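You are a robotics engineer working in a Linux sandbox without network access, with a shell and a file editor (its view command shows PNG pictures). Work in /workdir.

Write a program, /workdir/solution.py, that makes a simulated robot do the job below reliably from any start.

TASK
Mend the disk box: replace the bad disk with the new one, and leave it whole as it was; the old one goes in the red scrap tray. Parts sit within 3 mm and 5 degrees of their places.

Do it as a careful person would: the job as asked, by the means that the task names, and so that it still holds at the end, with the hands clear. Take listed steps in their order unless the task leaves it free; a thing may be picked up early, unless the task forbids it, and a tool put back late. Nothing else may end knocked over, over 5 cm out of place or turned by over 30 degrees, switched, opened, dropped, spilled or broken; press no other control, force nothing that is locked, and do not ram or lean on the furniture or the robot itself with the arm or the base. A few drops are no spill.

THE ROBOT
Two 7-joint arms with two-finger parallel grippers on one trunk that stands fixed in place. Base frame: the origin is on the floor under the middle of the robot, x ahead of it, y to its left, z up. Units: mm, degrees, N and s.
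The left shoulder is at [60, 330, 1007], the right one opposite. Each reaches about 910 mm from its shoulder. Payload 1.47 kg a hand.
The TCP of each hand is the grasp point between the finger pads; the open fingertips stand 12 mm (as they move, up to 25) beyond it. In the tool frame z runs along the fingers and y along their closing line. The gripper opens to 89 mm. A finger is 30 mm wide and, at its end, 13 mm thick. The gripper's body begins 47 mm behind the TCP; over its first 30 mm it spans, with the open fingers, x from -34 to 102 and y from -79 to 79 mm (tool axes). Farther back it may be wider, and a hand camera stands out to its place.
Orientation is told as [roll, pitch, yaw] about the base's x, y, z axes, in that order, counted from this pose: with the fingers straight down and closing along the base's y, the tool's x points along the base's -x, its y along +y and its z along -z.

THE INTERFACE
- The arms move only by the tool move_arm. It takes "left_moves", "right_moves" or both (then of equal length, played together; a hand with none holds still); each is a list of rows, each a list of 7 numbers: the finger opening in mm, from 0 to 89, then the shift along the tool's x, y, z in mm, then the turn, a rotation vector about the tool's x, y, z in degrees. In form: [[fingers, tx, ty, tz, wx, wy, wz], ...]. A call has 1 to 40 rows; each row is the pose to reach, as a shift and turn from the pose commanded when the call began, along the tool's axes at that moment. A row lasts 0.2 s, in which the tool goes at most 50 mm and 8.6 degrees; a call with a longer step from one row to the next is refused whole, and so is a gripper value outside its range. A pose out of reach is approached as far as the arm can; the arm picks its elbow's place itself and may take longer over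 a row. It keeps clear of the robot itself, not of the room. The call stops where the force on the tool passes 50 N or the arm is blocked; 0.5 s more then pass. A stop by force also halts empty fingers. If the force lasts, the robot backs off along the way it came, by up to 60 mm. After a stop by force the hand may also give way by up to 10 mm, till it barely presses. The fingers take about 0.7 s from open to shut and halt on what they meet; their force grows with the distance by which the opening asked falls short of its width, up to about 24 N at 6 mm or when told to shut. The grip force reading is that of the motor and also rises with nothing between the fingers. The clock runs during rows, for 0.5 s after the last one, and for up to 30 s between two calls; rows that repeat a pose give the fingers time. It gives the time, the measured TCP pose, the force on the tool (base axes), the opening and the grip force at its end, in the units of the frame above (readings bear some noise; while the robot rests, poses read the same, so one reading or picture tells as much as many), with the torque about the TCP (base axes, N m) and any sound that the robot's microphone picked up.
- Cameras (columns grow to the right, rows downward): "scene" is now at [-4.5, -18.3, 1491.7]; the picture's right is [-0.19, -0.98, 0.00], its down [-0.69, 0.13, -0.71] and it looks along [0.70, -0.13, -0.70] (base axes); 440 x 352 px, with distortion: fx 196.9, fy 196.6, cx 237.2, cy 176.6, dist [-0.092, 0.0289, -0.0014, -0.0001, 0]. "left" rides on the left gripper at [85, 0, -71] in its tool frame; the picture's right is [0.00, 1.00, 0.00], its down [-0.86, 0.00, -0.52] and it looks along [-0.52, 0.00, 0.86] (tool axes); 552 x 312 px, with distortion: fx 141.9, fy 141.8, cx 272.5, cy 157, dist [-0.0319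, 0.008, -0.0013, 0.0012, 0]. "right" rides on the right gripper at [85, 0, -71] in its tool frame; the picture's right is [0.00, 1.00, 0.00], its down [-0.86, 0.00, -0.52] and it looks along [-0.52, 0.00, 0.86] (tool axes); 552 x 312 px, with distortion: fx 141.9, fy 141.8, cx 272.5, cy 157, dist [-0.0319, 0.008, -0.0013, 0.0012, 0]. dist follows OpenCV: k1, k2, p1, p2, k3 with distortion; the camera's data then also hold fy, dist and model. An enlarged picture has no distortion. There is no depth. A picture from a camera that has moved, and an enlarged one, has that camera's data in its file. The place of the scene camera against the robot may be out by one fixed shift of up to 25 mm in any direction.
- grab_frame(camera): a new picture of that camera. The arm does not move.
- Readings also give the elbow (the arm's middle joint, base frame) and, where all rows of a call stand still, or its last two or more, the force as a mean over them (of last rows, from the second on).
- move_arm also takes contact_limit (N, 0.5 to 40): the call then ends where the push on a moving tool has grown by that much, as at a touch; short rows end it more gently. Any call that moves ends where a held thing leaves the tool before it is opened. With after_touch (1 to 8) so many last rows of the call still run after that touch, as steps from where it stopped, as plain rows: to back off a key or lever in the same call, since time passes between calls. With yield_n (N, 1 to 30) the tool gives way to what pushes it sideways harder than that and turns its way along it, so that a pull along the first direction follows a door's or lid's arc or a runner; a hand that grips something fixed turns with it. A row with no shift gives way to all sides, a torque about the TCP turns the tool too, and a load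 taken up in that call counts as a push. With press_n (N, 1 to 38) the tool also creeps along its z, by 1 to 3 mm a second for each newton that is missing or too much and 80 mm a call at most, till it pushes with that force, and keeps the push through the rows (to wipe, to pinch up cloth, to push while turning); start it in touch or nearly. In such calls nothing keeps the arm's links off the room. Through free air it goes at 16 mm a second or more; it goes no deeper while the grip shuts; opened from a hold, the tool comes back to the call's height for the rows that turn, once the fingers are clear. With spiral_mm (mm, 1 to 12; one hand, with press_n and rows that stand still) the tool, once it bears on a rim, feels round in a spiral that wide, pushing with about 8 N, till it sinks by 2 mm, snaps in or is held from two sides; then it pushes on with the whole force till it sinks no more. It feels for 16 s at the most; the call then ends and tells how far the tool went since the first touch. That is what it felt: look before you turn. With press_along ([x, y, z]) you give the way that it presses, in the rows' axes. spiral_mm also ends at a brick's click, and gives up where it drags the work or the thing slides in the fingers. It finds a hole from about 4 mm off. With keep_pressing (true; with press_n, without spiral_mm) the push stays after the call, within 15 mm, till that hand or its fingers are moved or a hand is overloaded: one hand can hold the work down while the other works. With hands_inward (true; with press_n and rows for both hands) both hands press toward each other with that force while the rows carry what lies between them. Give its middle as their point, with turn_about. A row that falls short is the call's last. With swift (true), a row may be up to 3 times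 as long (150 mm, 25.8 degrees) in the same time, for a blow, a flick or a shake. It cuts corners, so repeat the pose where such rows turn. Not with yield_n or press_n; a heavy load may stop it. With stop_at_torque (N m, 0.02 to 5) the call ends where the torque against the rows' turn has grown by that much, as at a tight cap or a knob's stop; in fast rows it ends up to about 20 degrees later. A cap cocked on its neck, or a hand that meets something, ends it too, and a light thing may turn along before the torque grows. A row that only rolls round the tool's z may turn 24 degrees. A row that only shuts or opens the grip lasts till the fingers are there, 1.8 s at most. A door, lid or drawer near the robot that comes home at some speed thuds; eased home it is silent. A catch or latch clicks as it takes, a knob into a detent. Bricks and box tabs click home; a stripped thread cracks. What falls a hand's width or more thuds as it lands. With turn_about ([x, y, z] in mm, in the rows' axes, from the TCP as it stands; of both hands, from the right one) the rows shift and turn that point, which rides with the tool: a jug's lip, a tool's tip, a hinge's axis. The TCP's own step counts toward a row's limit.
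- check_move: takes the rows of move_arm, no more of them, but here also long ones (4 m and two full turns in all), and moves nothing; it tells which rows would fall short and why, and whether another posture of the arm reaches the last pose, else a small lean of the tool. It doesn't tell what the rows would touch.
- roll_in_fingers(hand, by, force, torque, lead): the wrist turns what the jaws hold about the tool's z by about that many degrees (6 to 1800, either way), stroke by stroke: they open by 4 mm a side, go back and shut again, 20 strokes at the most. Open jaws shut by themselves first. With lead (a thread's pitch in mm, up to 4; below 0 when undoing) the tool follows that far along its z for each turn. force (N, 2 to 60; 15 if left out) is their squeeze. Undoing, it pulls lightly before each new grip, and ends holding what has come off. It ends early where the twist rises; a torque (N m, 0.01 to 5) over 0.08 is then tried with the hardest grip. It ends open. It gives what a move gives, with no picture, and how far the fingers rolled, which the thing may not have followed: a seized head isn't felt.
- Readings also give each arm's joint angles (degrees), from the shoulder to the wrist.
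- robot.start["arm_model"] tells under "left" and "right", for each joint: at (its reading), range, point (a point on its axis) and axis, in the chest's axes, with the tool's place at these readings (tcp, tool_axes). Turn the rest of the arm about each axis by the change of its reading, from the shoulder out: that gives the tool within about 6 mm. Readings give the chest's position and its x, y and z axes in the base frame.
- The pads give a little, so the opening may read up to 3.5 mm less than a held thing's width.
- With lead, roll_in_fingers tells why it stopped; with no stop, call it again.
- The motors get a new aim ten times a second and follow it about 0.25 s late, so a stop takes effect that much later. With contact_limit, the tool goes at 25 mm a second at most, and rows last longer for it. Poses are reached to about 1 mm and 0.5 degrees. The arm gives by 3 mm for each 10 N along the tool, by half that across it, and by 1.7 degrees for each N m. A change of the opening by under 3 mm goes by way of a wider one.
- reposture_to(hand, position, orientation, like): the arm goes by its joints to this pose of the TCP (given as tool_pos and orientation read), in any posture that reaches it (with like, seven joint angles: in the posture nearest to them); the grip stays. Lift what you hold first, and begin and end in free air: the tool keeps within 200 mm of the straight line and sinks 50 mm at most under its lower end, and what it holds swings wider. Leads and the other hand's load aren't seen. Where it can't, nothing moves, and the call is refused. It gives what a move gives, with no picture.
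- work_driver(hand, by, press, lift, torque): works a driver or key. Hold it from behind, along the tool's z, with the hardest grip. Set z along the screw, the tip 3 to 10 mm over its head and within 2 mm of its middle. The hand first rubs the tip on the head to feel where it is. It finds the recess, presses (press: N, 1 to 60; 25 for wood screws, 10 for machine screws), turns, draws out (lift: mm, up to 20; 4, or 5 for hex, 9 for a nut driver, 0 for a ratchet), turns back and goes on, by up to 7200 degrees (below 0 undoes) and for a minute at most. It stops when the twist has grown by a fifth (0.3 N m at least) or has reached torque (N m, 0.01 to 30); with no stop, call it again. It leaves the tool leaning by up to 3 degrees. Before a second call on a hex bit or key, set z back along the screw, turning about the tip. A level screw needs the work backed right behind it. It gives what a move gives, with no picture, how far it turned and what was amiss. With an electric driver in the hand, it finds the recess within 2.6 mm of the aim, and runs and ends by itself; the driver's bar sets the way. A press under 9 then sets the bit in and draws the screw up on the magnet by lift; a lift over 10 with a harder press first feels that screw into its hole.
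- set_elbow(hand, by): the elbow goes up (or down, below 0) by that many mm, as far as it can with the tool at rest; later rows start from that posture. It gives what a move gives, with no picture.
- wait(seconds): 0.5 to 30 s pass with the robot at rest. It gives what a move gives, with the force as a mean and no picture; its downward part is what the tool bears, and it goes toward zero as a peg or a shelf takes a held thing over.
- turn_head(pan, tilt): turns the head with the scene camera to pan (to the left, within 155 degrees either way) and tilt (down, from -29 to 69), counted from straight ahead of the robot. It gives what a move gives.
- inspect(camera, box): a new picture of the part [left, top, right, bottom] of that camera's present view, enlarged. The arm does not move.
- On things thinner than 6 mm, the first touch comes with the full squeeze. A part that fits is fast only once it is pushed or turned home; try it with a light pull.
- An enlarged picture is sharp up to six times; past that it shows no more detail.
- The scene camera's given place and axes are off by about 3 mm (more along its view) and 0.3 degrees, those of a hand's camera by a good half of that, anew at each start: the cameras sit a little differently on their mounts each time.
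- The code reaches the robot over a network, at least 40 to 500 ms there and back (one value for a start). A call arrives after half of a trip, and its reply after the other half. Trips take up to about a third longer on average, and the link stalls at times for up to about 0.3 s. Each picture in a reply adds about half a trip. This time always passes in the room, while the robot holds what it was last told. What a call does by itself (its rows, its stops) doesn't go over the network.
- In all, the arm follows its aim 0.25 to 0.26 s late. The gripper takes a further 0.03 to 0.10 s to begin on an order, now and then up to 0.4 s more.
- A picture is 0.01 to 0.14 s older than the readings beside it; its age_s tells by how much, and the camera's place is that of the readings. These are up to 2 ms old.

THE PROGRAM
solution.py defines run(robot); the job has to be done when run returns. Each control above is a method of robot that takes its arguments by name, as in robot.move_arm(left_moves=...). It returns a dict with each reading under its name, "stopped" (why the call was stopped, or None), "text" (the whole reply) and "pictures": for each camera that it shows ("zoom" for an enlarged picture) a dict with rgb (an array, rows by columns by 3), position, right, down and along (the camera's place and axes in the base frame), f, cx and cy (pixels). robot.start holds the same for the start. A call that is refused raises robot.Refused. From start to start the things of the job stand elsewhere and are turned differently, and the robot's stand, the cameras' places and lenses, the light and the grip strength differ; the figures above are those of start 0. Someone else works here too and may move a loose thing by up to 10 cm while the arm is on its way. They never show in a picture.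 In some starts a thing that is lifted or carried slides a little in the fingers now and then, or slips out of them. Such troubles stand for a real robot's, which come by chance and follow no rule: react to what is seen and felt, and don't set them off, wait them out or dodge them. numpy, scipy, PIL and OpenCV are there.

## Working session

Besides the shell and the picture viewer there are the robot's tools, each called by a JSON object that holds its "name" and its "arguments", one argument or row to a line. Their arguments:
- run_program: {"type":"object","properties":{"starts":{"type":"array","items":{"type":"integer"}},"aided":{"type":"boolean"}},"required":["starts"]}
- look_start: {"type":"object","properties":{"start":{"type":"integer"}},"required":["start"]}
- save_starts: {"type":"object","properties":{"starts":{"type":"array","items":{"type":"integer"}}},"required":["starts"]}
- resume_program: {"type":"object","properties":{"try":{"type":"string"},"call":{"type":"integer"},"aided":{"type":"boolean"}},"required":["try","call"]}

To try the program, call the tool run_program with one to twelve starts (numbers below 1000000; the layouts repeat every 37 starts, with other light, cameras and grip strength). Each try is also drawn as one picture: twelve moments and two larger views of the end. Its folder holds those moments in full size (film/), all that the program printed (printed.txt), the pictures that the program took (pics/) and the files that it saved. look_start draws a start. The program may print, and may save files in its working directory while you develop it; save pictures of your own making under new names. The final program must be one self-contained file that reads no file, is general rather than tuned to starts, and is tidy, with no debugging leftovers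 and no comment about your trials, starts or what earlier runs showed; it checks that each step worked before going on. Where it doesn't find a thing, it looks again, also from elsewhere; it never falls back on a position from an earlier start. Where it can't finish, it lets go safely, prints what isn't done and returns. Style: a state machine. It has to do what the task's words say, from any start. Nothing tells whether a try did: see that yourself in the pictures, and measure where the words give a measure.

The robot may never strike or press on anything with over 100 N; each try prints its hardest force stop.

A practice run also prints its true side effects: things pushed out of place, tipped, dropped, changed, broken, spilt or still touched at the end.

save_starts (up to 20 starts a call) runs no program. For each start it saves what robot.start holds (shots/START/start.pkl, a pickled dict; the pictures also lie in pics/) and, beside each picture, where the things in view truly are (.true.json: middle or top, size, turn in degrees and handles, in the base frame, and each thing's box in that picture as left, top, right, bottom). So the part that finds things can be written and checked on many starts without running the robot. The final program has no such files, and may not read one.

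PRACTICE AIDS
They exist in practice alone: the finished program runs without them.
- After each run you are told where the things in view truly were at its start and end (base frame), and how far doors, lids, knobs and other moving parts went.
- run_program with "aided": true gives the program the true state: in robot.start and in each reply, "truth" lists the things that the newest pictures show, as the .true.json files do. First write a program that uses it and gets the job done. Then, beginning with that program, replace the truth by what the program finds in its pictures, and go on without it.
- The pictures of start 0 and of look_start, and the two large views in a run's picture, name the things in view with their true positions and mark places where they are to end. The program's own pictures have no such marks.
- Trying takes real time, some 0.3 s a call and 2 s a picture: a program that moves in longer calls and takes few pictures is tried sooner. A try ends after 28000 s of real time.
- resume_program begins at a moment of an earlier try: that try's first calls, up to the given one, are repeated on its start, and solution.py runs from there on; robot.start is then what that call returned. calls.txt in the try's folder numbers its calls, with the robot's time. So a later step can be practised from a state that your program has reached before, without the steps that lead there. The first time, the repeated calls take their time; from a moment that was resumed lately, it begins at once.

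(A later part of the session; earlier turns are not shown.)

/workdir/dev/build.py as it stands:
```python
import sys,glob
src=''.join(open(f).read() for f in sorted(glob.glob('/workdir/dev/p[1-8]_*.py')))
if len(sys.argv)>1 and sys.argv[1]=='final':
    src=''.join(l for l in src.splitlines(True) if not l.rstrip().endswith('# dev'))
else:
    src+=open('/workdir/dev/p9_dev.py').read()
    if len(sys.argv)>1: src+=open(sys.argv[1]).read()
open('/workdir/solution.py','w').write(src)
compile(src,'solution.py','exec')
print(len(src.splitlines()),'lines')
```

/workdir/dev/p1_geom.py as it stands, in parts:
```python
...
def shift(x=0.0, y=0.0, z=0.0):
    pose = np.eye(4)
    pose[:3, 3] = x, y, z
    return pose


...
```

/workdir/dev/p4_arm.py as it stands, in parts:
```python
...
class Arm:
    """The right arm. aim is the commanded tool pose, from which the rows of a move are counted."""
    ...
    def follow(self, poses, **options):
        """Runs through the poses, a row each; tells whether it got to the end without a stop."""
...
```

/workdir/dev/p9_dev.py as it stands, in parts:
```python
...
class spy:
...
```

```bash
cd /workdir/runs; echo "--- s0"; grep -n -B14 -A8 "left the tool" 012_start0/log.txt | cut -c1-190; echo "--- s4"; grep -n -B5 -A8 "left the tool" 012_start4/log.txt | cut -c1-190
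```

```text
--- s0
127-    search new disk (([  48.9 -136.9  152.     0.     0.    -0. ], 0.36), ([  47.  -135.9  152.     0.     0.    -0. ], 0.36), ([-57.8 160.9 152.    0.    0.    6. ], 0.22))
128- 75 t157 move_arm n12  [716.6, -316.5, 974.5] [0.0, -19.7, -0.1] F[0.0, 0.1, -0.2] w37.6 j[-4, 22, 7, 93, -4, 44, -175] 
129- 76 t158 move_arm n4  [717.1, -317.4, 939.8] [-0.2, -20.0, 0.1] F[-0.8, -0.5, -0.4] w37.6 j[-5, 24, 7, 96, -5, 39, -175] 
130- 77 t0 inspect
131-    measure new disk [  50.3 -135.3  151.7    0.1   -0.1   -0.1] 0.94 [  50.  -135.3  152.     0.     0.    -0.1] 0.94
132- 78 t160 move_arm n3  [717.8, -315.1, 932.5] [-0.1, -20.0, 0.1] F[-0.3, -0.7, 0.0] w37.6 j[-4, 24, 7, 96, -5, 38, -175] 
133- 79 t163 move_arm n10 cl5 [718.7, -316.1, 894.3] [-0.2, -20.0, 0.1] F[0.2, -0.4, 0.1] w37.6 j[-6, 27, 9, 99, -8, 33, -173] 
134- 80 t164 move_arm n2  [718.0, -314.7, 894.8] [-0.1, -20.0, 0.1] F[-0.6, -0.2, 0.2] w37.6 j[-6, 27, 9, 99, -8, 33, -173] 
135- 81 t165 move_arm n3  [718.0, -314.8, 894.8] [-0.1, -20.0, 0.0] F[0.1, -0.5, -0.3] w20.0 j[-6, 27, 9, 99, -8, 33, -173] 
136-        TRUE new disk [725.0, -315.0, 819.0] yaw -90.0 tilt 0
137- 82 t0 inspect
138-    hold new disk [-1.4 -0.1  0.4 -0.1 -0.  -0. ] 0.94
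139- 83 t167 move_arm n4 cl25 [717.0, -315.7, 905.5] [-0.1, -20.0, 0.0] F[0.6, 0.1, -4.6] w20.0 j[-7, 26, 9, 98, -8, 35, -173] 
140-        TRUE new disk [724.0, -316.0, 829.0] yaw -90.0 tilt 0
141: 84 t171 move_arm n20  [717.7, -315.2, 1032.0] [-0.1, -20.0, 0.1] F[0.3, -0.1, -0.6] w0.0 j[-8, 20, 11, 86, -6, 53, -175] stopped in row 16 (right hand): the held thing left the tool; th
142-        TRUE new disk [736.0, -427.0, 750.0] yaw 109.0 tilt 90
143-        TRUE leaflet [890.0, -220.0, 873.0] yaw -90.0 tilt 0
144- 85 t172 move_arm n3  [717.7, -315.5, 1032.6] [-0.1, -20.1, 0.0] F[0.5, 0.3, -0.7] w50.4 j[-8, 20, 11, 86, -6, 53, -175] 
145- 86 t174 move_arm n5  [717.5, -315.0, 1082.2] [-0.1, -20.1, 0.1] F[-1.3, 0.8, -1.2] w50.4 j[-7, 20, 12, 78, -6, 61, -175] 
146-    == state fit_new_disk
147- 87 t176 move_arm n8  [718.5, -315.9, 940.8] [-0.1, -20.0, 0.0] F[-0.4, -0.2, 0.9] w38.2 j[-8, 24, 11, 96, -8, 40, -173] 
148- 88 t0 inspect
149-    measure new disk [  42.5 -142.8  152.     0.     0.     5.9] 0.00 [  42.5 -142.8  152.     0.     0.     5.9] 0.00
--- s4
29- 17 t42 move_arm n3  [675.1, -180.7, 943.9] [0.0, 0.0, -90.2] F[-0.9, 2.6, 2.3] w17.8 j[18, 34, -7, 73, 4, 72, -78] 
30- 18 t0 inspect
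31-    hold lid [-0.2  0.   1.  -0.1 -0.2  0.2] 0.95
32- 19 t45 move_arm n5 cl25 [675.4, -180.6, 957.8] [0.2, 0.5, -89.9] F[0.1, -0.5, -0.9] w17.8 j[18, 33, -6, 72, 4, 74, -78] heard: pop
33-        TRUE disk box lid [675.0, -180.0, 911.0] yaw -90.0 tilt 1
34: 20 t48 move_arm n12  [667.3, -181.0, 996.5] [5.5, 0.2, -89.9] F[-1.4, -0.1, 0.1] w0.1 j[19, 26, -7, 78, 2, 69, -77] stopped in row 10 (right hand): the held thing left the tool; the comm
35-        TRUE disk box lid [675.0, -180.0, 898.0] yaw -90.0 tilt 0
36- 21 t49 move_arm n3  [667.2, -181.1, 995.6] [5.2, 0.2, -89.8] F[0.2, -0.1, 0.7] w50.2 j[19, 26, -7, 78, 2, 70, -77] 
37- 22 t51 move_arm n5  [667.5, -181.3, 1045.0] [5.2, 0.2, -89.8] F[0.1, -0.4, 0.1] w50.2 j[18, 26, -6, 69, 2, 78, -77] 
38-    == state take_off_lid
39- 23 t56 move_arm n21  [540.4, -239.9, 1151.0] [0.1, -15.0, -0.3] F[0.6, -0.4, 0.1] w50.2 j[15, -8, -2, 100, -3, 73, -166] 
40- 24 t0 grab_frame
41-    place lid -105.00 -150.00
42- 25 t62 move_arm n21  [675.5, -180.3, 987.9] [-0.1, -0.3, -90.1] F[0.3, 0.3, 1.3] w50.2 j[17, 34, -5, 66, 2, 79, -77] 
--
159-        TRUE new disk [725.0, -315.0, 819.0] yaw -90.0 tilt 0
160- 96 t0 inspect
161-    hold new disk [ 0.3 -0.3  0.2  0.3  0.2  0.1] 0.94
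162- 97 t214 move_arm n4 cl25 [719.3, -316.0, 904.1] [0.3, -20.0, -0.4] F[-0.3, 0.1, -3.9] w19.8 j[-8, 27, 10, 98, -8, 35, -172] 
163-        TRUE new disk [724.0, -316.0, 828.0] yaw -90.0 tilt 0
164: 98 t217 move_arm n20  [720.7, -315.5, 993.6] [0.2, -20.1, -0.4] F[-0.2, -0.1, -0.3] w0.0 j[-9, 22, 12, 90, -7, 47, -174] stopped in row 13 (right hand): the held thing left the tool; th
165-        TRUE new disk [724.0, -315.0, 818.0] yaw -90.0 tilt 0
166- 99 t219 move_arm n3  [720.7, -315.1, 993.5] [0.2, -20.1, -0.4] F[0.9, 0.1, -0.6] w50.2 j[-9, 22, 12, 90, -7, 47, -174] 
167-100 t221 move_arm n5  [720.4, -315.5, 1042.3] [0.3, -20.1, -0.4] F[0.3, 0.8, -0.6] w50.2 j[-9, 21, 13, 84, -6, 55, -174] 
168-    == state fit_new_disk
169-101 t223 move_arm n6  [719.7, -315.2, 939.6] [0.2, -20.1, -0.4] F[-0.3, -0.9, 0.0] w38.3 j[-9, 25, 12, 95, -8, 39, -172] 
170-102 t0 inspect
171-    measure new disk [  50.4 -134.6  152.9   -0.1    0.3    0. ] 0.94 [  51.4 -134.6  152.     0.     0.     0. ] 0.94
172-103 t225 move_arm n3  [720.3, -315.9, 932.1] [-0.3, -20.0, -0.2] F[0.2, 0.2, 0.1] w38.3 j[-9, 25, 12, 96, -9, 39, -172] 
--
253-        TRUE disk box lid [570.0, -331.0, 778.0] yaw -91.0 tilt 0
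254-151 t0 inspect
255-    hold lid [-0.5  0.2  0.8  0.2  0.1  0.3] 0.88
256-152 t324 move_arm n4 cl25 [568.7, -331.2, 833.6] [0.2, 0.0, -90.0] F[0.5, -0.2, -1.4] w18.2 j[-7, 17, 7, 118, -3, 44, -87] 
257-        TRUE disk box lid [569.0, -331.0, 786.0] yaw -90.0 tilt 0
258:153 t327 move_arm n13  [570.6, -330.0, 968.8] [0.5, -0.4, -90.0] F[-0.6, 0.4, 1.3] w0.0 j[-7, 7, 8, 107, -1, 64, -88] stopped in row 11 (right hand): the held thing left the tool; the co
259-        TRUE disk box lid [566.0, -330.0, 778.0] yaw -90.0 tilt 0
260-154 t329 move_arm n3  [570.1, -330.3, 966.7] [0.2, -0.4, -90.0] F[0.3, 0.0, -0.8] w49.6 j[-7, 7, 8, 107, -1, 64, -88] 
261-155 t331 move_arm n5  [569.7, -330.5, 1018.1] [0.3, -0.4, -90.0] F[-0.1, 1.0, -0.9] w49.6 j[-7, 6, 8, 101, -1, 72, -89] 
262-    == state fit_lid
263-156 t334 move_arm n8  [568.8, -330.9, 867.7] [-0.1, -0.1, -90.2] F[-1.1, -1.2, 0.3] w49.6 j[-7, 14, 8, 116, -2, 49, -88] 
264-157 t0 inspect
265-    measure lid [-108.2 -150.1   58.5   -0.1    0.1    0.1] 0.93 [-108.2 -150.    59.     0.     0.     0.1] 0.93
266-158 t336 move_arm n3  [566.8, -330.7, 861.4] [-0.1, -0.1, -90.2] F[0.0, 0.5, -0.1] w49.6 j[-7, 14, 8, 117, -2, 48, -87] 
```

```bash
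cd /workdir/runs; echo "--- s3"; awk '/state fit_lid/{c++} c==1' 012_start3/log.txt | cut -c1-190; for s in 3 4 6 2; do echo "--- tray s$s"; grep -A22 "tray again" 012_start$s/log.txt | cut -c1-170 | head -22; done
```

```text
--- s3
    == state fit_lid
119 t274 move_arm n9  [569.9, -330.7, 974.7] [0.0, 0.1, -89.7] F[0.3, 0.7, 0.5] w49.9 j[-7, 7, 7, 106, 0, 65, -89] 
120 t276 move_arm n6  [569.2, -331.3, 869.2] [-0.1, 0.0, -89.7] F[0.5, 0.0, 0.3] w49.9 j[-6, 14, 7, 116, -2, 49, -88] 
121 t0 inspect
    measure lid [-105.3 -151.    58.6   -0.2    0.1    0. ] 0.93 [-105.3 -150.8   59.     0.     0.     0.1] 0.93
122 t278 move_arm n3  [569.0, -331.1, 862.1] [0.0, 0.0, -90.2] F[-0.1, 0.2, -0.1] w49.9 j[-6, 14, 6, 116, -2, 48, -88] 
        TRUE disk box lid [548.0, -384.0, 778.0] yaw -89.0 tilt 0
123 t281 move_arm n10 cl5 [569.2, -330.9, 824.1] [0.0, 0.0, -90.2] F[0.5, -0.3, -0.3] w49.9 j[-6, 18, 6, 118, -3, 43, -87] 
124 t283 move_arm n3  [569.2, -331.1, 824.2] [0.0, 0.0, -90.2] F[0.0, 0.0, 0.2] w0.2 j[-6, 18, 6, 118, -3, 43, -87] 
125 t285 move_arm n3  [569.1, -331.2, 823.6] [0.0, 0.0, -90.2] F[-0.4, 0.1, 1.2] w49.4 j[-6, 18, 6, 118, -3, 43, -87] 
126 t287 move_arm n5  [568.6, -331.0, 875.1] [0.1, 0.0, -90.2] F[0.0, 0.4, 0.3] w49.4 j[-6, 13, 7, 116, -2, 50, -88] 
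--- tray s3
    tray again [-10.1 158.7   0.    0.    0.    0.1] 0.84
 63 t148 move_arm n8  [602.8, -17.2, 884.9] [55.3, -5.6, -98.2] F[-0.8, 0.1, -4.6] w20.0 j[53, 24, -16, 113, -84, 34, 26] 
        TRUE bad disk [664.0, -21.0, 841.0] yaw 180.0 tilt 55
 64 t152 move_arm n12  [590.5, -17.6, 815.8] [68.4, -3.8, -99.3] F[-0.4, -0.3, -3.8] w20.0 j[59, 35, -17, 114, -105, 46, 57] 
        TRUE bad disk [661.0, -21.0, 787.0] yaw -180.0 tilt 68
 65 t155 move_arm n11 cl2.5 [591.0, -17.6, 807.8] [68.7, -3.7, -99.4] F[-1.2, 0.3, -0.9] w20.0 j[59, 36, -17, 114, -105, 46, 58] stopped in row 8 (right hand): the force 
        TRUE bad disk [661.0, -22.0, 780.0] yaw 180.0 tilt 68
 66 t156 move_arm n3  [591.2, -17.6, 807.6] [68.2, -3.7, -99.4] F[-0.7, -0.3, -1.5] w30.0 j[59, 36, -17, 114, -105, 46, 58] 
        TRUE bad disk [660.0, -21.0, 777.0] yaw 180.0 tilt 70
 67 t160 move_arm n11  [549.4, -17.8, 824.6] [68.2, -3.7, -99.4] F[-0.5, 0.1, -0.1] w29.8 j[62, 29, -16, 121, -103, 49, 57] 
        TRUE bad disk [650.0, -22.0, 772.0] yaw 179.0 tilt 75
        TRUE red scrap tray [664.0, -23.0, 760.0] yaw -90.0 tilt 0
 68 t163 move_arm n10  [549.2, -17.9, 985.0] [68.2, -3.7, -99.4] F[0.6, 0.5, 0.6] w29.8 j[62, 8, -15, 124, -92, 50, 33] 
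 69 t168 move_arm n24  [540.4, -240.4, 1149.4] [0.3, -15.1, -0.3] F[0.1, -0.4, 0.6] w29.8 j[85, -21, -59, 100, -24, 77, -151] 
 70 t171 reposture_to n0  [540.5, -239.9, 1149.8] [0.1, -14.9, 0.1] F[0.3, 0.2, -0.2] w29.8 j[13, -8, -1, 100, -3, 73, -167] 
 71 t0 grab_frame
 72 t0 inspect
    == state fit_new_disk
 73 t174 move_arm n3  [539.2, -239.9, 1150.1] [0.1, -14.9, 0.1] F[0.9, 0.7, -0.4] w29.8 j[13, -8, -1, 101, -3, 73, -167] 
 74 t0 grab_frame
    search new disk (([  48.9 -135.9  152.     0.     0.     0. ], 0.37), ([  48.4 -137.   152.     0.     0.     0. ], 0.37), ([-54.6 175.1 152.    0.    0.   28. ], 0.2
 75 t180 move_arm n12  [717.4, -317.0, 974.7] [0.1, -19.9, -0.2] F[0.4, -0.7, 0.5] w37.6 j[-3, 22, 5, 93, -3, 44, -176] 
--- tray s4
    tray again [-10.7 158.9  -0.    0.    0.    0.3] 0.79
 77 t174 move_arm n8  [605.3, -17.4, 885.7] [55.3, -5.8, -98.2] F[1.1, 0.3, -3.7] w19.9 j[48, 24, -11, 112, -85, 36, 25] 
        TRUE bad disk [666.0, -21.0, 842.0] yaw -180.0 tilt 55
 78 t177 move_arm n12  [591.6, -18.5, 815.7] [68.5, -4.0, -99.4] F[0.7, -0.5, -4.4] w19.9 j[56, 34, -14, 114, -105, 47, 56] 
        TRUE bad disk [661.0, -22.0, 788.0] yaw -179.0 tilt 68
 79 t179 move_arm n11 cl2.5 [592.5, -18.2, 807.4] [68.8, -3.8, -99.5] F[0.7, 0.5, -3.2] w19.9 j[56, 36, -14, 114, -106, 48, 58] stopped in row 9 (right hand): the force o
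        TRUE bad disk [662.0, -22.0, 780.0] yaw -180.0 tilt 68
 80 t181 move_arm n3  [591.9, -18.2, 807.2] [68.3, -3.8, -99.4] F[0.4, -0.1, -2.1] w29.7 j[56, 36, -14, 114, -106, 47, 57] 
        TRUE bad disk [661.0, -22.0, 777.0] yaw 180.0 tilt 71
 81 t184 move_arm n11  [550.4, -17.9, 823.3] [68.3, -3.8, -99.4] F[0.3, -0.1, 0.8] w29.7 j[59, 29, -12, 121, -104, 51, 57] 
        TRUE bad disk [648.0, -20.0, 772.0] yaw 180.0 tilt 76
        TRUE red scrap tray [662.0, -23.0, 760.0] yaw -90.0 tilt 0
 82 t187 move_arm n10  [549.8, -19.0, 983.4] [68.3, -3.8, -99.4] F[-0.4, 1.1, 0.0] w29.7 j[58, 8, -11, 124, -93, 50, 33] 
 83 t192 move_arm n24  [540.2, -239.8, 1150.0] [-0.2, -15.1, 0.2] F[-0.3, 1.1, 0.1] w29.7 j[79, -18, -55, 100, -21, 76, -154] 
 84 t195 reposture_to n0  [540.1, -239.8, 1150.1] [-0.2, -15.1, 0.0] F[0.0, 0.1, 0.5] w29.7 j[13, -8, 0, 100, -3, 73, -167] 
 85 t0 grab_frame
 86 t0 inspect
    == state fit_new_disk
 87 t197 move_arm n3  [539.8, -240.2, 1149.6] [0.3, -15.2, -0.1] F[-0.3, 0.3, -0.4] w29.7 j[13, -9, -1, 101, -3, 72, -167] 
 88 t0 grab_frame
    search new disk (([  48.9 -136.8  152.     0.     0.     0. ], 0.35), ([  48.5 -137.6  152.     0.     0.     0. ], 0.35), ([-51.9 174.1 152.    0.    0.   30. ], 0.2
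 89 t202 move_arm n12  [716.6, -317.4, 973.5] [0.0, -19.7, 0.0] F[0.3, 0.2, 0.5] w37.5 j[-5, 22, 7, 93, -4, 44, -175] 
--- tray s6
    tray again [ -9.6 158.7   0.    0.    0.    0.2] 0.85
 66 t155 move_arm n8  [604.4, -18.7, 886.2] [55.0, -5.9, -98.0] F[0.2, -0.6, -3.7] w20.1 j[51, 23, -14, 113, -84, 35, 25] 
        TRUE bad disk [667.0, -22.0, 842.0] yaw -180.0 tilt 55
 67 t158 move_arm n12  [591.0, -17.7, 816.4] [68.2, -3.6, -98.9] F[0.2, 0.4, -3.2] w20.1 j[58, 34, -16, 115, -106, 46, 57] 
        TRUE bad disk [662.0, -21.0, 788.0] yaw 180.0 tilt 68
 68 t160 move_arm n11 cl2.5 [591.8, -18.3, 807.6] [68.8, -3.6, -99.1] F[0.1, 0.1, -2.2] w20.1 j[58, 36, -16, 114, -106, 46, 58] stopped in row 8 (right hand): the force o
        TRUE bad disk [663.0, -22.0, 780.0] yaw -180.0 tilt 68
 69 t162 move_arm n3  [592.1, -18.3, 807.4] [68.3, -3.5, -99.0] F[0.7, 0.1, -1.5] w30.1 j[58, 36, -16, 114, -106, 46, 58] 
        TRUE bad disk [661.0, -22.0, 777.0] yaw -180.0 tilt 71
 70 t165 move_arm n11  [549.8, -18.5, 823.4] [68.3, -3.5, -99.0] F[0.1, -0.4, 0.0] w29.5 j[61, 29, -15, 122, -104, 49, 58] 
        TRUE bad disk [649.0, -23.0, 772.0] yaw -180.0 tilt 76
        TRUE red scrap tray [664.0, -22.0, 760.0] yaw -90.0 tilt 0
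 71 t168 move_arm n10  [549.3, -18.3, 983.7] [68.2, -3.5, -99.0] F[-0.3, 1.2, 0.2] w29.5 j[61, 7, -14, 124, -93, 50, 33] 
 72 t174 move_arm n24  [540.1, -239.1, 1151.1] [0.0, -15.0, -0.3] F[-0.5, -0.9, 0.7] w29.5 j[84, -20, -58, 99, -24, 77, -152] 
 73 t176 reposture_to n0  [540.0, -240.0, 1149.8] [0.0, -14.9, 0.1] F[-0.4, -0.3, -0.4] w29.5 j[12, -8, 0, 100, -3, 73, -167] 
 74 t0 grab_frame
 75 t0 inspect
    == state fit_new_disk
 76 t179 move_arm n3  [540.2, -240.0, 1150.0] [-0.1, -14.9, 0.0] F[0.1, -0.2, 0.6] w29.5 j[12, -8, 0, 100, -3, 73, -167] 
 77 t0 grab_frame
    search new disk (([  46.7 -136.6  152.     0.     0.     0. ], 0.34), ([  48.2 -134.2  152.     0.     0.    -2. ], 0.33), ([ 112.  -136.6  152.     0.     0.     0. 
 78 t184 move_arm n12  [716.8, -316.2, 976.0] [-0.1, -20.1, 0.2] F[-0.5, -0.7, 0.4] w37.7 j[-5, 22, 7, 93, -5, 44, -175] 
--- tray s2
    tray again [-10.  159.2   0.    0.    0.    0.3] 0.91
 63 t133 move_arm n9  [605.1, -67.6, 885.1] [55.4, -6.0, -98.2] F[-0.5, -0.1, -3.6] w19.9 j[39, 19, -5, 119, -94, 35, 29] 
        TRUE bad disk [667.0, -72.0, 841.0] yaw -180.0 tilt 55
 64 t136 move_arm n12  [591.0, -68.6, 816.8] [68.2, -3.9, -99.4] F[-0.1, -0.8, -3.3] w19.9 j[44, 29, -5, 122, -115, 50, 59] 
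        TRUE bad disk [661.0, -73.0, 788.0] yaw -180.0 tilt 68
 65 t139 move_arm n11 cl2.5 [590.9, -67.5, 807.3] [69.0, -3.6, -99.6] F[0.2, 1.4, -2.6] w19.9 j[44, 31, -5, 121, -115, 52, 61] stopped in row 9 (right hand): the force on
        TRUE bad disk [662.0, -72.0, 779.0] yaw 180.0 tilt 69
 66 t140 move_arm n3  [591.3, -67.7, 807.4] [68.6, -3.5, -99.6] F[0.0, -0.6, -0.1] w29.7 j[44, 31, -5, 121, -115, 51, 61] 
        TRUE bad disk [661.0, -72.0, 777.0] yaw 180.0 tilt 71
 67 t143 move_arm n11  [549.2, -67.6, 823.3] [68.6, -3.5, -99.6] F[0.3, 0.6, 0.6] w29.7 j[47, 24, -3, 129, -112, 54, 61] 
        TRUE bad disk [647.0, -66.0, 754.0] yaw 5.0 tilt 90
        TRUE red scrap tray [658.0, -72.0, 760.0] yaw -90.0 tilt 0
 68 t146 move_arm n10  [549.2, -67.3, 983.6] [68.5, -3.5, -99.5] F[-0.9, -0.3, -0.1] w29.7 j[45, 2, -2, 131, -98, 48, 35] 
 69 t151 move_arm n24  [540.8, -238.4, 1149.9] [-0.3, -15.2, 0.3] F[0.3, -1.6, -0.3] w29.7 j[71, -14, -50, 100, -17, 75, -157] 
 70 t153 reposture_to n0  [540.2, -240.4, 1149.9] [-0.1, -15.0, 0.1] F[0.2, 0.3, 0.6] w29.7 j[13, -8, 0, 100, -3, 73, -167] 
 71 t0 grab_frame
 72 t0 inspect
    == state fit_new_disk
 73 t155 move_arm n3  [539.3, -239.0, 1149.9] [-0.1, -15.0, 0.1] F[-1.0, -0.3, 0.8] w29.7 j[13, -8, 0, 101, -3, 73, -167] 
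 74 t0 grab_frame
    search new disk (([  46.6 -136.4  152.     0.     0.     0. ], 0.35), ([  48.2 -135.2  152.     0.     0.     0. ], 0.35), ([-60.4 201.9 152.    0.    0.    6. ], 0.2
 75 t160 move_arm n12  [714.5, -368.0, 974.8] [0.3, -19.9, -0.5] F[0.9, -0.4, 0.5] w37.5 j[-25, 23, 26, 93, -12, 45, -175] 
```

```bash
cd /workdir/runs; for s in 2 3 4 5 6 7 8 9 10 11; do echo "--- s$s"; grep -B3 -A5 "pushed lid" 012_start$s/log.txt | grep -v TRUE | sed 's/j\[[^]]*\]//' | cut -c1-150 | grep -v inspect | tail -7; done; grep -h "pushed [nc]" 012_start*/log.txt
```

```text
--- s2
135 t272 move_arm n20 cl14 [675.1, -229.8, 945.3] [0.0, -0.3, -90.0] F[-1.8, -0.7, 10.4] w17.7  
    pushed lid [ 0.4  0.3  1.1 -0.1 -0.1  0.1] 
136 t274 move_arm n3  [674.9, -229.8, 945.5] [0.0, -0.3, -90.0] F[-0.1, -0.7, 0.2] w50.5  heard: snap
137 t276 move_arm n7  [673.8, -228.8, 981.3] [-0.3, -0.1, -90.0] F[-0.1, 0.2, 0.7] w50.5  
138 t277 move_arm n3  [674.8, -231.1, 988.7] [0.0, -0.2, -90.3] F[0.1, 0.4, 0.7] w50.5  
    measure lid [  0.2   0.3 178.7   0.    0.1   0. ] 0.97 [  0.2  -0.  177.6   0.    0.    0.1] 0.87
--- s3
150 t342 move_arm n20 cl14 [674.8, -179.0, 944.1] [0.6, -0.4, -90.1] F[-1.2, 2.6, 1.8] w17.7  heard: snap | stopped in row 18 (right hand): the force 
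    pushed lid [-0.9  2.1  4.2  1.1  0.6 -0.3] heard: snap
151 t344 move_arm n3  [675.5, -181.3, 943.3] [1.5, -1.7, -89.8] F[0.5, -0.5, 0.1] w50.3  
152 t346 move_arm n7  [674.7, -179.6, 988.2] [1.5, -1.7, -89.8] F[-0.3, -0.5, 0.3] w50.3  
153 t348 move_arm n3  [675.1, -181.0, 988.3] [0.2, -0.5, -89.8] F[0.1, 0.3, -0.8] w50.3  
    measure lid [  0.2   0.3 177.6  -0.2   0.1  -0.1] 0.98 [  0.2   0.3 177.6   0.    0.   -0.1] 0.98
--- s4
172 t365 move_arm n20 cl14 [674.9, -180.3, 944.0] [0.5, -0.5, -90.0] F[-3.0, 0.6, 1.4] w18.0  heard: snap | stopped in row 18 (right hand): the force 
    pushed lid [-1.3  1.2  3.1  1.1  0.7 -0.2] heard: snap
173 t367 move_arm n3  [674.9, -180.3, 944.0] [0.5, -0.5, -90.0] F[-0.3, 0.8, -0.1] w50.6  
174 t370 move_arm n7  [676.0, -180.1, 988.0] [1.1, -1.4, -90.0] F[0.1, 0.4, -0.7] w50.6  
175 t371 move_arm n3  [675.3, -180.9, 988.7] [0.7, -0.8, -90.0] F[0.0, -0.6, 0.2] w50.6  
    measure lid [ -0.2  -0.1 177.6  -0.1   0.    0. ] 0.96 [ -0.2  -0.  177.6   0.    0.    0. ] 0.96
--- s5
138 t271 move_arm n20 cl14 [675.0, -230.2, 945.7] [0.9, -0.4, -90.1] F[-0.8, 0.4, 0.7] w17.9  stopped in row 19 (right hand): the force on the tool ch
    pushed lid [-0.7  1.   4.3 -0.   0.  -0.1] 
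139 t273 move_arm n3  [675.7, -231.6, 945.2] [0.8, -0.4, -90.1] F[0.5, -0.4, -0.4] w49.6  
140 t275 move_arm n7  [675.2, -230.7, 989.6] [0.8, -0.4, -90.1] F[-0.1, -0.5, 0.9] w49.6  
141 t276 move_arm n3  [674.8, -229.4, 987.7] [0.3, -0.3, -90.1] F[-0.2, 0.4, 0.1] w49.6  
--- s6
141 t313 move_arm n20 cl14 [675.6, -179.8, 951.6] [0.0, 0.0, -90.1] F[-3.7, -0.9, 11.2] w17.8  
    pushed lid [ 0.7 -0.1  1.2 -0.1  0.1 -0.1] 
142 t315 move_arm n3  [675.5, -179.9, 951.9] [-0.1, 0.1, -90.1] F[0.5, 1.0, 0.7] w50.3  
143 t317 move_arm n7  [674.3, -179.0, 987.5] [-0.1, 0.1, -90.1] F[-0.2, 0.0, -0.6] w50.3  
144 t319 move_arm n3  [674.9, -180.7, 987.2] [-0.1, 0.1, -89.6] F[0.6, -0.4, -0.3] w50.3  
--- s7
139 t293 move_arm n19 cl14 [675.1, -180.1, 945.4] [0.4, 0.2, -90.2] F[-1.6, -0.9, 11.7] w17.8  
    pushed lid [ 0.4  0.1  1.  -0.3 -0.2 -0.1] 
140 t295 move_arm n3  [675.0, -180.2, 945.7] [0.2, 0.2, -90.1] F[0.6, -0.3, -0.3] w50.3  heard: snap
141 t297 move_arm n7  [674.0, -181.1, 980.8] [0.2, 0.7, -90.2] F[0.0, 0.3, -0.2] w50.3  
142 t298 move_arm n3  [675.7, -180.2, 988.3] [0.0, -0.3, -90.2] F[1.7, 0.2, 0.2] w50.3  
    measure lid [  0.1   0.3 178.8   0.1   0.1  -0.2] 0.98 [  0.1   0.  177.6   0.    0.   -0.1] 0.92
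--- s8
139 t283 move_arm n19 cl14 [675.5, -179.6, 945.0] [0.0, -0.4, -90.0] F[-2.1, -0.8, 11.1] w17.9  
    pushed lid [ 0.7 -0.2  1.  -0.1 -0.2 -0.1] 
140 t286 move_arm n3  [675.4, -179.8, 945.2] [0.0, -0.4, -90.0] F[0.4, -0.5, 0.2] w50.4  heard: snap
141 t288 move_arm n7  [674.8, -180.2, 981.0] [0.0, -0.4, -90.0] F[0.4, -1.0, 0.0] w50.4  
142 t289 move_arm n3  [674.8, -179.8, 987.8] [0.0, -0.4, -90.0] F[-0.7, 0.1, 0.7] w50.4  
--- s9
    hold lid [-0.1 -0.5  0.2  0.1  0.2  0. ] 0.90
135 t310 move_arm n20 cl14 [675.6, -229.4, 944.8] [0.2, -0.4, -90.0] F[-3.1, -2.0, 11.0] w18.1  
    pushed lid [ 0.5  0.4  0.7 -0.2 -0.1  0.1] 
136 t312 move_arm n3  [675.4, -229.5, 945.0] [0.2, -0.4, -89.9] F[1.2, 0.0, -0.2] w50.4  heard: snap
137 t315 move_arm n7  [675.3, -229.8, 980.9] [0.2, -0.4, -89.9] F[-0.1, -0.8, -0.2] w50.4  
138 t316 move_arm n3  [675.2, -230.5, 989.0] [-0.3, 0.1, -90.3] F[-0.1, -0.2, 0.5] w50.4  
--- s10
    hold lid [ 0.   0.2  0.8 -0.1 -0.1 -0.1] 0.94
134 t254 move_arm n19 cl14 [675.3, -279.6, 945.1] [0.0, 0.1, -90.2] F[-3.1, -1.9, 11.2] w17.9  
    pushed lid [ 0.7  0.4  0.6  0.  -0.1 -0.1] 
135 t256 move_arm n3  [675.2, -279.8, 945.3] [0.0, 0.1, -90.2] F[-0.8, 1.2, -0.2] w50.3  heard: snap
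136 t258 move_arm n7  [674.8, -279.9, 982.2] [0.0, 0.1, -90.2] F[-0.1, 0.7, 0.4] w50.3  
137 t259 move_arm n3  [674.9, -280.2, 988.7] [0.0, 0.1, -90.2] F[-0.4, -0.8, 0.0] w50.3  
    measure lid [  0.2   0.2 178.7  -0.1   0.1  -0.1] 0.96 [  0.2  -0.1 177.6   0.    0.   -0.1] 0.83
--- s11
139 t288 move_arm n20 cl14 [675.4, -230.1, 946.0] [-0.2, 0.6, -90.0] F[-0.5, -1.9, 0.2] w18.0  stopped in row 20 (right hand): the force on the tool c
    pushed lid [0.1 0.5 1.7 0.  0.3 0. ] 
140 t290 move_arm n3  [675.6, -230.2, 945.2] [-0.2, 0.6, -90.0] F[-0.6, -0.5, 0.4] w50.6  
141 t292 move_arm n7  [675.3, -230.5, 989.7] [-0.1, 0.6, -90.0] F[-0.1, -0.5, 0.2] w50.6  
142 t294 move_arm n3  [675.0, -230.3, 989.2] [0.2, -0.1, -90.4] F[-0.3, 0.4, 0.1] w50.6  
    measure lid [  0.5   0.2 178.8  -0.3   0.1   0.2] 0.97 [  0.6  -0.  177.6   0.    0.    0.3] 0.77
    pushed new disk [-0.  -0.4 -0.5  0.   0.2  0. ] heard: snap
    pushed clamp bar [-0.1  0.1 -0.1  0.1  0.  -0.1] heard: snap
    pushed new disk [ 0.6  0.1 -0.5  0.  -0.2  0.2] heard: snap
    pushed clamp bar [-0.   0.  -0.6 -0.1  0.   0.4] heard: snap
    pushed new disk [ 0.5 -0.1 -0.6  0.2  0.3 -0. ] heard: snap
    pushed clamp bar [ 0.1 -0.2 -0.5  0.1 -0.1 -0.1] heard: snap
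    pushed new disk [ 0.9 -0.2  0.2  0.1 -0.2 -0.1] heard: snap
    pushed clamp bar [ 0.3 -0.1 -0.3 -0.  -0.  -0.1] heard: snap
    pushed new disk [ 0.8  0.1 -0.1 -0.1  0.1  0. ] heard: snap
    pushed clamp bar [-0.1 -0.4 -0.4  0.  -0.1 -0.1] heard: snap
    pushed new disk [ 0.8  0.4  0.  -0.  -0.1  0. ] heard: snap
    pushed clamp bar [ 0.3 -0.  -0.2  0.  -0.3  0.2] heard: snap
    pushed new disk [ 0.3 -0.5 -0.1 -0.1  0.3 -0.2] heard: snap
    pushed clamp bar [ 0.2 -0.4 -0.4  0.2  0.1  0.1] heard: snap
    pushed new disk [ 0.2 -0.2  0.2  0.   0.1 -0. ] heard: snap
    pushed clamp bar [-0.3  0.1 -0.7  0.1  0.   0.2] heard: snap
    pushed new disk [-0.5  0.5  0.4  0.  -0.1  0. ] heard: snap
    pushed clamp bar [ 0.1 -0.5 -0.7  0.3 -0.1 -0.2] heard: snap
    pushed new disk [-0.   0.  -0.1 -0.1  0.1  0. ] heard: snap
    pushed clamp bar [ 0.1  0.4 -0.4  0.1  0.  -0.1] heard: snap
```

```bash
cd /workdir/runs; for s in 0 2 3 4 5 6 7 8 9 10 11; do echo "--- s$s $(grep ' box ' 012_start$s/log.txt | head -0)"; grep -E "^    (hold|box)" 012_start$s/log.txt | python3 -c "
import sys,re
last=None;out=''
for l in sys.stdin:
    n=l.split('[')[0].strip()
    if n=='box': print(l.strip()); continue
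    v=[float(x) for x in re.findall(r'-?\d+\.\d*',l)]
    if n!=last: out+='\n  '+n[5:8]+':'
    last=n
    out+=' (%.1f %.1f %.1f|%.2f)'%(v[0],v[2],v[4],v[6])
print(out[1:])"; done
```

```text
--- s0 
box [ 674.4 -180.   739.9    0.     0.     0.1] 0.91 mount [-0.7 -0.9 -1.2 -0.1  0.2 -0.2]
  lid: (0.8 0.7 -0.5|0.93) (0.3 0.9 -0.1|0.89)
  cla: (-0.1 0.8 0.0|0.95) (0.1 0.8 0.1|0.95)
  bad: (-0.9 0.6 -0.2|0.94) (-0.4 0.8 -0.5|0.94)
  new: (-1.4 0.4 -0.0|0.94)
--- s2 
box [ 674.3 -230.3  739.9    0.     0.    -0.2] 0.90 mount [-1.5 -2.3 -1.1  0.  -0.1  0.4]
  lid: (0.2 0.8 -0.1|0.92) (0.4 0.7 0.3|0.90)
  cla: (-0.0 0.8 0.1|0.95) (0.0 1.4 0.2|0.95)
  bad: (-0.3 0.6 0.1|0.94) (-0.2 0.8 0.2|0.94)
  new: (-0.0 -0.3 0.3|0.94) (0.4 -0.7 0.3|0.94) (0.3 -0.6 0.3|0.94) (0.1 -0.2 0.7|0.94)
  cla: (-0.2 0.5 0.1|0.95) (-0.6 0.4 0.1|0.95) (-0.6 0.1 0.1|0.95) (-0.5 0.1 0.1|0.95)
  lid: (-0.2 0.9 0.5|0.88) (0.2 0.6 0.4|0.89) (0.2 0.6 0.2|0.88) (-0.1 0.7 0.2|0.89)
--- s3 
box [ 674.7 -180.3  739.2    0.     0.    -0.1] 0.90 mount [ 1.  -0.1  1.  -0.  -0.  -0. ]
  lid: (0.2 1.3 -0.2|0.94) (0.6 1.2 0.0|0.90)
  cla: (-0.0 1.1 -0.1|0.95) (-0.2 1.1 0.2|0.95)
  bad: (-1.0 1.0 0.2|0.94) (-0.7 1.6 0.0|0.94)
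  new: (0.4 0.4 0.5|0.94) (0.6 0.5 0.4|0.94) (0.1 0.1 0.4|0.94) (-0.0 0.3 0.5|0.94)
  cla: (-0.2 -0.0 0.3|0.95) (-0.8 0.7 0.2|0.95) (-0.9 0.6 -0.0|0.95) (-0.9 0.2 -0.0|0.95)
  lid: (-0.4 1.1 -0.4|0.92) (-0.4 1.5 -0.2|0.90) (0.1 -0.4 0.2|0.85) (0.2 -3.0 1.5|0.71)
--- s4 
box [ 675.2 -180.9  739.4    0.     0.    -0.3] 0.92 mount [ 1.  -0.5  2.6  0.2 -0.2  0.2]
  lid: (-0.2 1.0 -0.2|0.95) (-0.6 1.2 -0.3|0.95) (-0.2 1.0 0.1|0.89)
  cla: (-0.2 0.6 0.0|0.95) (-0.6 0.9 0.1|0.95)
  bad: (-0.7 -0.1 0.1|0.94) (-0.6 0.5 0.1|0.94)
  new: (0.3 0.2 0.2|0.94) (0.7 -0.4 0.2|0.94) (0.7 -0.3 0.2|0.94) (0.6 -0.4 0.2|0.94) (0.4 -0.2 0.5|0.94)
  cla: (-0.0 0.5 0.1|0.95) (0.1 3.5 -0.3|0.95) (-0.0 3.1 -0.1|0.95) (0.1 2.9 -0.3|0.95)
  lid: (-0.5 0.8 0.1|0.88) (-0.5 0.9 0.2|0.89) (-0.1 0.8 0.1|0.89) (-0.6 0.0 0.3|0.88) (0.1 -2.1 1.6|0.75)
--- s5 
box [ 675.5 -230.3  739.9    0.     0.    -0.2] 0.90 mount [ 0.5 -0.8  2.1  0.2 -0.2  0.3]
  lid: (-0.2 0.5 -0.5|0.94) (-0.3 0.2 -0.2|0.89)
  cla: (-0.0 0.6 -0.1|0.95) (0.3 1.0 -0.1|0.95)
  bad: (-0.3 0.8 0.4|0.94) (-0.1 0.7 0.3|0.94)
  new: (0.1 0.6 0.3|0.94) (0.5 0.4 0.2|0.94) (0.2 0.2 0.2|0.94) (0.2 0.3 0.3|0.94)
  cla: (-0.9 0.9 -0.0|0.95) (-0.8 1.1 -0.1|0.95) (-1.1 1.5 -0.0|0.95) (-0.8 0.9 -0.1|0.95)
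  lid: (-0.1 0.9 0.6|0.90) (-0.2 0.8 0.5|0.90) (0.0 1.0 0.2|0.86) (0.9 -2.1 0.4|0.78)
--- s6 
box [ 674.9 -180.   739.5    0.     0.     0.2] 0.87 mount [-0.8 -1.   0.5  0.3  0.  -0.1]
  lid: (-1.2 0.7 -0.1|0.94) (-0.3 1.3 0.4|0.87)
  cla: (-0.3 0.4 0.2|0.95) (-0.8 0.6 0.1|0.95)
  bad: (-0.7 1.0 0.1|0.94) (-0.7 0.9 0.1|0.94)
  new: (0.3 -0.3 0.4|0.94) (0.5 -0.5 0.4|0.94) (0.3 -1.4 0.4|0.94) (0.0 -0.6 0.6|0.94)
  cla: (-1.1 1.3 -0.1|0.95) (-1.0 4.8 -0.0|0.95) (-1.0 4.5 0.4|0.95) (-1.0 3.9 0.3|0.95)
  lid: (-0.5 0.6 0.3|0.90) (-0.3 7.5 0.5|0.90) (-0.0 7.4 -0.1|0.93) (-0.3 7.3 -0.1|0.95)
--- s7 
box [ 674.9 -180.5  739.7    0.     0.    -0.2] 0.88 mount [-0.9 -0.1  0.   0.2 -0.   0.1]
  lid: (0.2 0.6 -0.2|0.95) (0.1 0.4 0.2|0.89)
  cla: (-0.8 0.9 0.0|0.95) (-0.6 0.8 0.0|0.95)
  bad: (-0.6 0.6 -0.1|0.94) (-0.0 0.8 -0.0|0.94)
  new: (0.5 -0.6 0.5|0.94) (0.5 -0.3 0.6|0.94) (0.3 -0.8 0.7|0.94) (0.0 -0.7 0.9|0.94)
  cla: (-0.6 1.2 0.4|0.95) (-0.9 1.0 0.4|0.95) (-0.7 1.2 0.3|0.95) (-0.3 1.1 0.2|0.95)
  lid: (0.0 0.5 -0.0|0.89) (-0.3 1.0 -0.0|0.89) (0.3 -2.0 1.4|0.72) (-0.2 1.1 -0.5|0.94)
--- s8 
box [ 675.5 -180.5  739.7    0.     0.    -0.3] 0.90 mount [-0.3  1.2 -0.2  0.3 -0.3  0.2]
  lid: (0.3 0.8 -0.1|0.94) (0.4 0.7 0.6|0.88)
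  cla: (-0.5 1.6 0.3|0.95) (-0.5 2.0 0.4|0.94)
  bad: (-0.3 -0.2 0.4|0.94) (-0.4 -0.4 0.5|0.94)
  new: (0.1 1.2 -0.8|0.94) (0.4 1.7 -1.5|0.94) (0.5 1.2 -1.4|0.94) (0.5 1.3 -1.1|0.94)
  cla: (-1.4 0.8 0.2|0.95) (-1.0 1.0 0.1|0.95) (-1.4 0.7 0.5|0.95) (-1.3 0.7 0.3|0.95)
  lid: (-1.1 0.7 0.9|0.87) (-1.0 0.9 0.9|0.88) (-1.3 1.0 0.6|0.85) (-1.1 0.7 0.3|0.90)
--- s9 
box [ 674.6 -230.   740.2    0.     0.    -0.1] 0.92 mount [-1.1  0.8  2.1 -0.1 -0.   0.1]
  lid: (0.2 -0.0 -0.1|0.92) (0.4 0.1 0.1|0.89)
  cla: (0.8 0.9 -0.1|0.95) (0.5 7.0 -0.1|0.87)
  bad: (-0.0 0.1 -0.2|0.94) (-0.2 0.3 -0.4|0.94)
  new: (-0.3 -0.1 0.2|0.94) (-0.3 -0.0 0.2|0.94) (-0.4 -0.4 0.1|0.94) (-0.2 -0.2 0.3|0.94)
  cla: (-0.9 0.3 0.1|0.95) (-1.1 0.8 0.1|0.95) (-0.8 0.7 -0.1|0.95) (-0.7 0.7 0.0|0.95)
  lid: (-0.0 0.3 0.5|0.88) (0.2 0.7 0.5|0.89) (-0.2 0.5 0.3|0.88) (-0.1 0.2 0.2|0.90)
--- s10 
box [ 674.9 -280.   740.1    0.     0.    -0. ] 0.90 mount [-1.1 -0.1  0.1  0.1  0.  -0.1]
  lid: (-0.1 0.2 -0.0|0.93) (-0.3 0.1 0.3|0.89)
  cla: (0.4 0.5 -0.1|0.95) (0.0 0.6 -0.0|0.95)
  bad: (0.2 1.8 -0.1|0.94) (0.0 1.3 -0.2|0.94)
  new: (0.3 -0.3 0.5|0.94) (0.0 -0.7 0.4|0.94) (-0.1 -0.4 0.4|0.94) (0.2 -0.1 0.4|0.94)
  cla: (-0.3 0.9 0.1|0.95) (0.1 0.9 0.1|0.95) (-0.4 0.5 0.3|0.95) (-0.1 0.2 0.1|0.95)
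  lid: (0.1 0.3 0.1|0.92) (0.1 0.4 0.1|0.89) (-0.0 0.6 -0.1|0.88) (0.0 0.8 -0.1|0.94)
--- s11 
box [ 674.9 -230.1  740.5    0.     0.    -0.3] 0.91 mount [ 1.5  1.7  0.3  0.  -0.   0. ]
  lid: (1.1 -0.2 -0.3|0.94) (1.3 -0.4 0.0|0.88)
  cla: (0.1 0.3 -0.1|0.95) (0.2 0.1 0.1|0.95)
  bad: (-0.1 1.1 0.0|0.94) (-0.1 1.2 -0.1|0.94)
  new: (-1.3 -0.1 0.3|0.94) (-1.5 0.4 0.2|0.94) (-1.4 0.3 0.2|0.94) (-1.3 0.3 0.0|0.94)
  cla: (0.3 0.2 0.4|0.95) (0.3 0.7 0.4|0.95) (0.6 0.3 0.3|0.95) (0.3 0.4 0.2|0.95)
  lid: (0.7 0.7 -0.1|0.89) (1.1 1.0 -0.2|0.90) (1.2 0.7 -0.3|0.87) (0.5 0.2 -0.6|0.93)
```

```bash
cd /workdir/dev; cat > x_push.py <<'E'

def run(robot):
    robot = spy(robot)
    arm = Arm(robot); arm.opening = 0.0
    a = arm.aim
    arm.follow([shift(z=-k) @ a for k in range(1, 11)])
    for k in np.arange(12, 26, 1.5):
        arm.follow([shift(z=-k) @ a] * 4)
    arm.follow([shift(z=-12) @ a] * 4)
    for k in np.arange(-10, -2, 1.0):
        arm.follow([shift(z=k) @ a] * 4)
E
python3 build.py x_push.py; cat ../runs/011_start1/calls.txt | sed -n 155,160p
```

```text
1013 lines
155 316.6 s move_arm
156 318.0 s move_arm
157 319.1 s move_arm
158 323.9 s move_arm
159 326.6 s move_arm
160 328.8 s move_arm
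```

{"name": "resume_program", "arguments": {
  "try": "011_start1",
  "call": 157,
  "aided": true
}}

```text
start 1: the program ran to its end; ended at 346 s after 20 calls; force stops 1, the hardest at 56 N; side effects: nas lid is still touched; picture: runs/013_start1/film.png
truly, at the start (base frame, mm): new disk middle [775.0, -365.0, 818.0], turned -90.0 degrees; disk box lid middle [725.0, -230.0, 897.0], turned -90.0 degrees; scrap tray top [715.0, -72.0, 744.0], turned -90.0 degrees; green lead middle [675.0, 58.0, 743.0]
truly, at the end (base frame, mm): new disk middle [726.0, -254.0, 826.0], turned -90.0 degrees; disk box lid middle [726.0, -229.0, 906.0], turned -90.0 degrees; bad disk middle [708.0, -73.0, 754.0], turned 9.0 degrees; scrap tray top [715.0, -72.0, 744.0], turned -90.0 degrees; disk box middle [726.0, -230.0, 806.0], turned -90.0 degrees; leaflet middle [946.0, -270.0, 873.0], turned -90.0 degrees; red scrap tray middle [715.0, -72.0, 760.0], turned -90.0 degrees; green plug middle [797.0, 38.0, 747.0], turned -90.0 degrees; green lead middle [675.0, 58.0, 743.0]; green plug middle [797.0, 78.0, 747.0], turned -90.0 degrees; yellow plug middle [797.0, 128.0, 747.0], turned -90.0 degrees; yellow lead middle [675.0, 150.0, 743.0]
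```

```bash
cd /workdir/runs; sed 's/j\[[^]]*\]//' 013_start1/log.txt | cut -c1-220
```

```text
  1 t316 move_arm n10  [724.1, -228.3, 947.1] [0.1, -0.2, -90.1] F[2.8, -0.2, -1.3] w18.0  
        TRUE new disk [725.0, -254.0, 826.0] yaw -90.0 tilt 0
        TRUE disk box lid [724.0, -230.0, 899.0] yaw -90.0 tilt 0
        TRUE disk box [725.0, -230.0, 806.0] yaw -90.0 tilt 0
        TRUE leaflet [946.0, -270.0, 873.0] yaw -90.0 tilt 0
        TRUE red scrap tray [715.0, -72.0, 760.0] yaw -90.0 tilt 0
  2 t318 move_arm n4  [724.4, -229.1, 946.0] [0.0, 0.1, -90.1] F[0.6, 0.6, 2.3] w18.0  
        TRUE disk box lid [725.0, -230.0, 898.0] yaw -90.0 tilt 0
  3 t320 move_arm n4  [724.5, -229.1, 945.9] [0.0, 0.0, -90.1] F[0.3, 1.3, 5.4] w18.0  
  4 t321 move_arm n4  [725.7, -229.0, 945.5] [-0.3, -0.1, -90.1] F[-1.5, 0.2, 10.6] w18.0  
  5 t323 move_arm n4  [725.1, -228.9, 944.6] [-0.2, -0.1, -90.0] F[-4.0, 0.0, 16.6] w18.0  heard: snap
        TRUE disk box lid [725.0, -230.0, 897.0] yaw -90.0 tilt 0
  6 t324 move_arm n4  [725.0, -228.8, 944.6] [0.1, -0.3, -90.0] F[-6.9, -1.3, 24.1] w18.0  
  7 t326 move_arm n4  [725.0, -228.7, 943.9] [0.2, -0.2, -89.9] F[-9.2, -1.9, 33.6] w18.0  
  8 t328 move_arm n4  [725.2, -228.7, 943.9] [0.0, -0.1, -90.0] F[-16.0, -4.3, 44.9] w18.0  
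  9 t329 move_arm n4  [725.2, -228.7, 943.9] [0.0, -0.1, -90.0] F[-3.0, 0.2, 4.9] w18.0  stops so far: 1, the hardest at 56 N | stopped in row 2 (right hand): the force on the tool passed its limit at 56 N (the readings 
 10 t330 move_arm n4  [725.3, -228.7, 943.9] [0.0, -0.1, -90.0] F[-9.4, -1.3, 18.8] w18.0  stops so far: 1, the hardest at 56 N
 11 t332 move_arm n4  [725.3, -228.7, 943.9] [0.0, -0.1, -90.0] F[-14.5, -2.0, 33.2] w18.0  stops so far: 1, the hardest at 56 N
 12 t333 move_arm n4  [725.5, -228.7, 943.8] [0.0, -0.1, -90.0] F[-16.5, -2.1, 34.0] w18.0  stops so far: 1, the hardest at 56 N
 13 t335 move_arm n4  [725.5, -228.7, 943.8] [0.0, -0.1, -90.0] F[-11.2, -1.0, 29.4] w18.0  stops so far: 1, the hardest at 56 N
 14 t337 move_arm n4  [725.5, -229.0, 943.5] [0.0, -0.1, -90.0] F[-10.9, -2.9, 27.3] w18.0  stops so far: 1, the hardest at 56 N
        TRUE disk box lid [726.0, -230.0, 897.0] yaw -90.0 tilt 0
 15 t338 move_arm n4  [725.6, -228.9, 943.5] [-0.3, -0.2, -90.1] F[-9.9, -2.0, 21.4] w18.0  stops so far: 1, the hardest at 56 N
        TRUE new disk [726.0, -254.0, 826.0] yaw -90.0 tilt 0
        TRUE disk box [726.0, -230.0, 806.0] yaw -90.0 tilt 0
 16 t340 move_arm n4  [725.7, -228.9, 943.6] [-0.4, -0.2, -90.1] F[-7.6, -0.7, 14.9] w18.0  stops so far: 1, the hardest at 56 N
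 17 t341 move_arm n4  [725.7, -228.9, 943.6] [-0.4, -0.3, -90.0] F[-0.5, -0.1, 6.1] w18.0  stops so far: 1, the hardest at 56 N
 18 t343 move_arm n4  [725.8, -228.9, 943.7] [-0.7, -0.4, -90.0] F[1.9, -0.6, -3.5] w18.0  stops so far: 1, the hardest at 56 N
 19 t345 move_arm n4  [723.3, -228.2, 955.2] [-1.0, -0.4, -90.0] F[0.5, 0.5, -0.9] w18.0  heard: pop | stops so far: 1, the hardest at 56 N
        TRUE disk box lid [723.0, -229.0, 908.0] yaw -90.0 tilt 0
 20 t346 move_arm n4  [725.8, -228.1, 953.7] [-0.2, -0.2, -90.0] F[0.3, -0.7, -1.2] w18.0  stops so far: 1, the hardest at 56 N
        TRUE disk box lid [726.0, -229.0, 906.0] yaw -90.0 tilt 0
```

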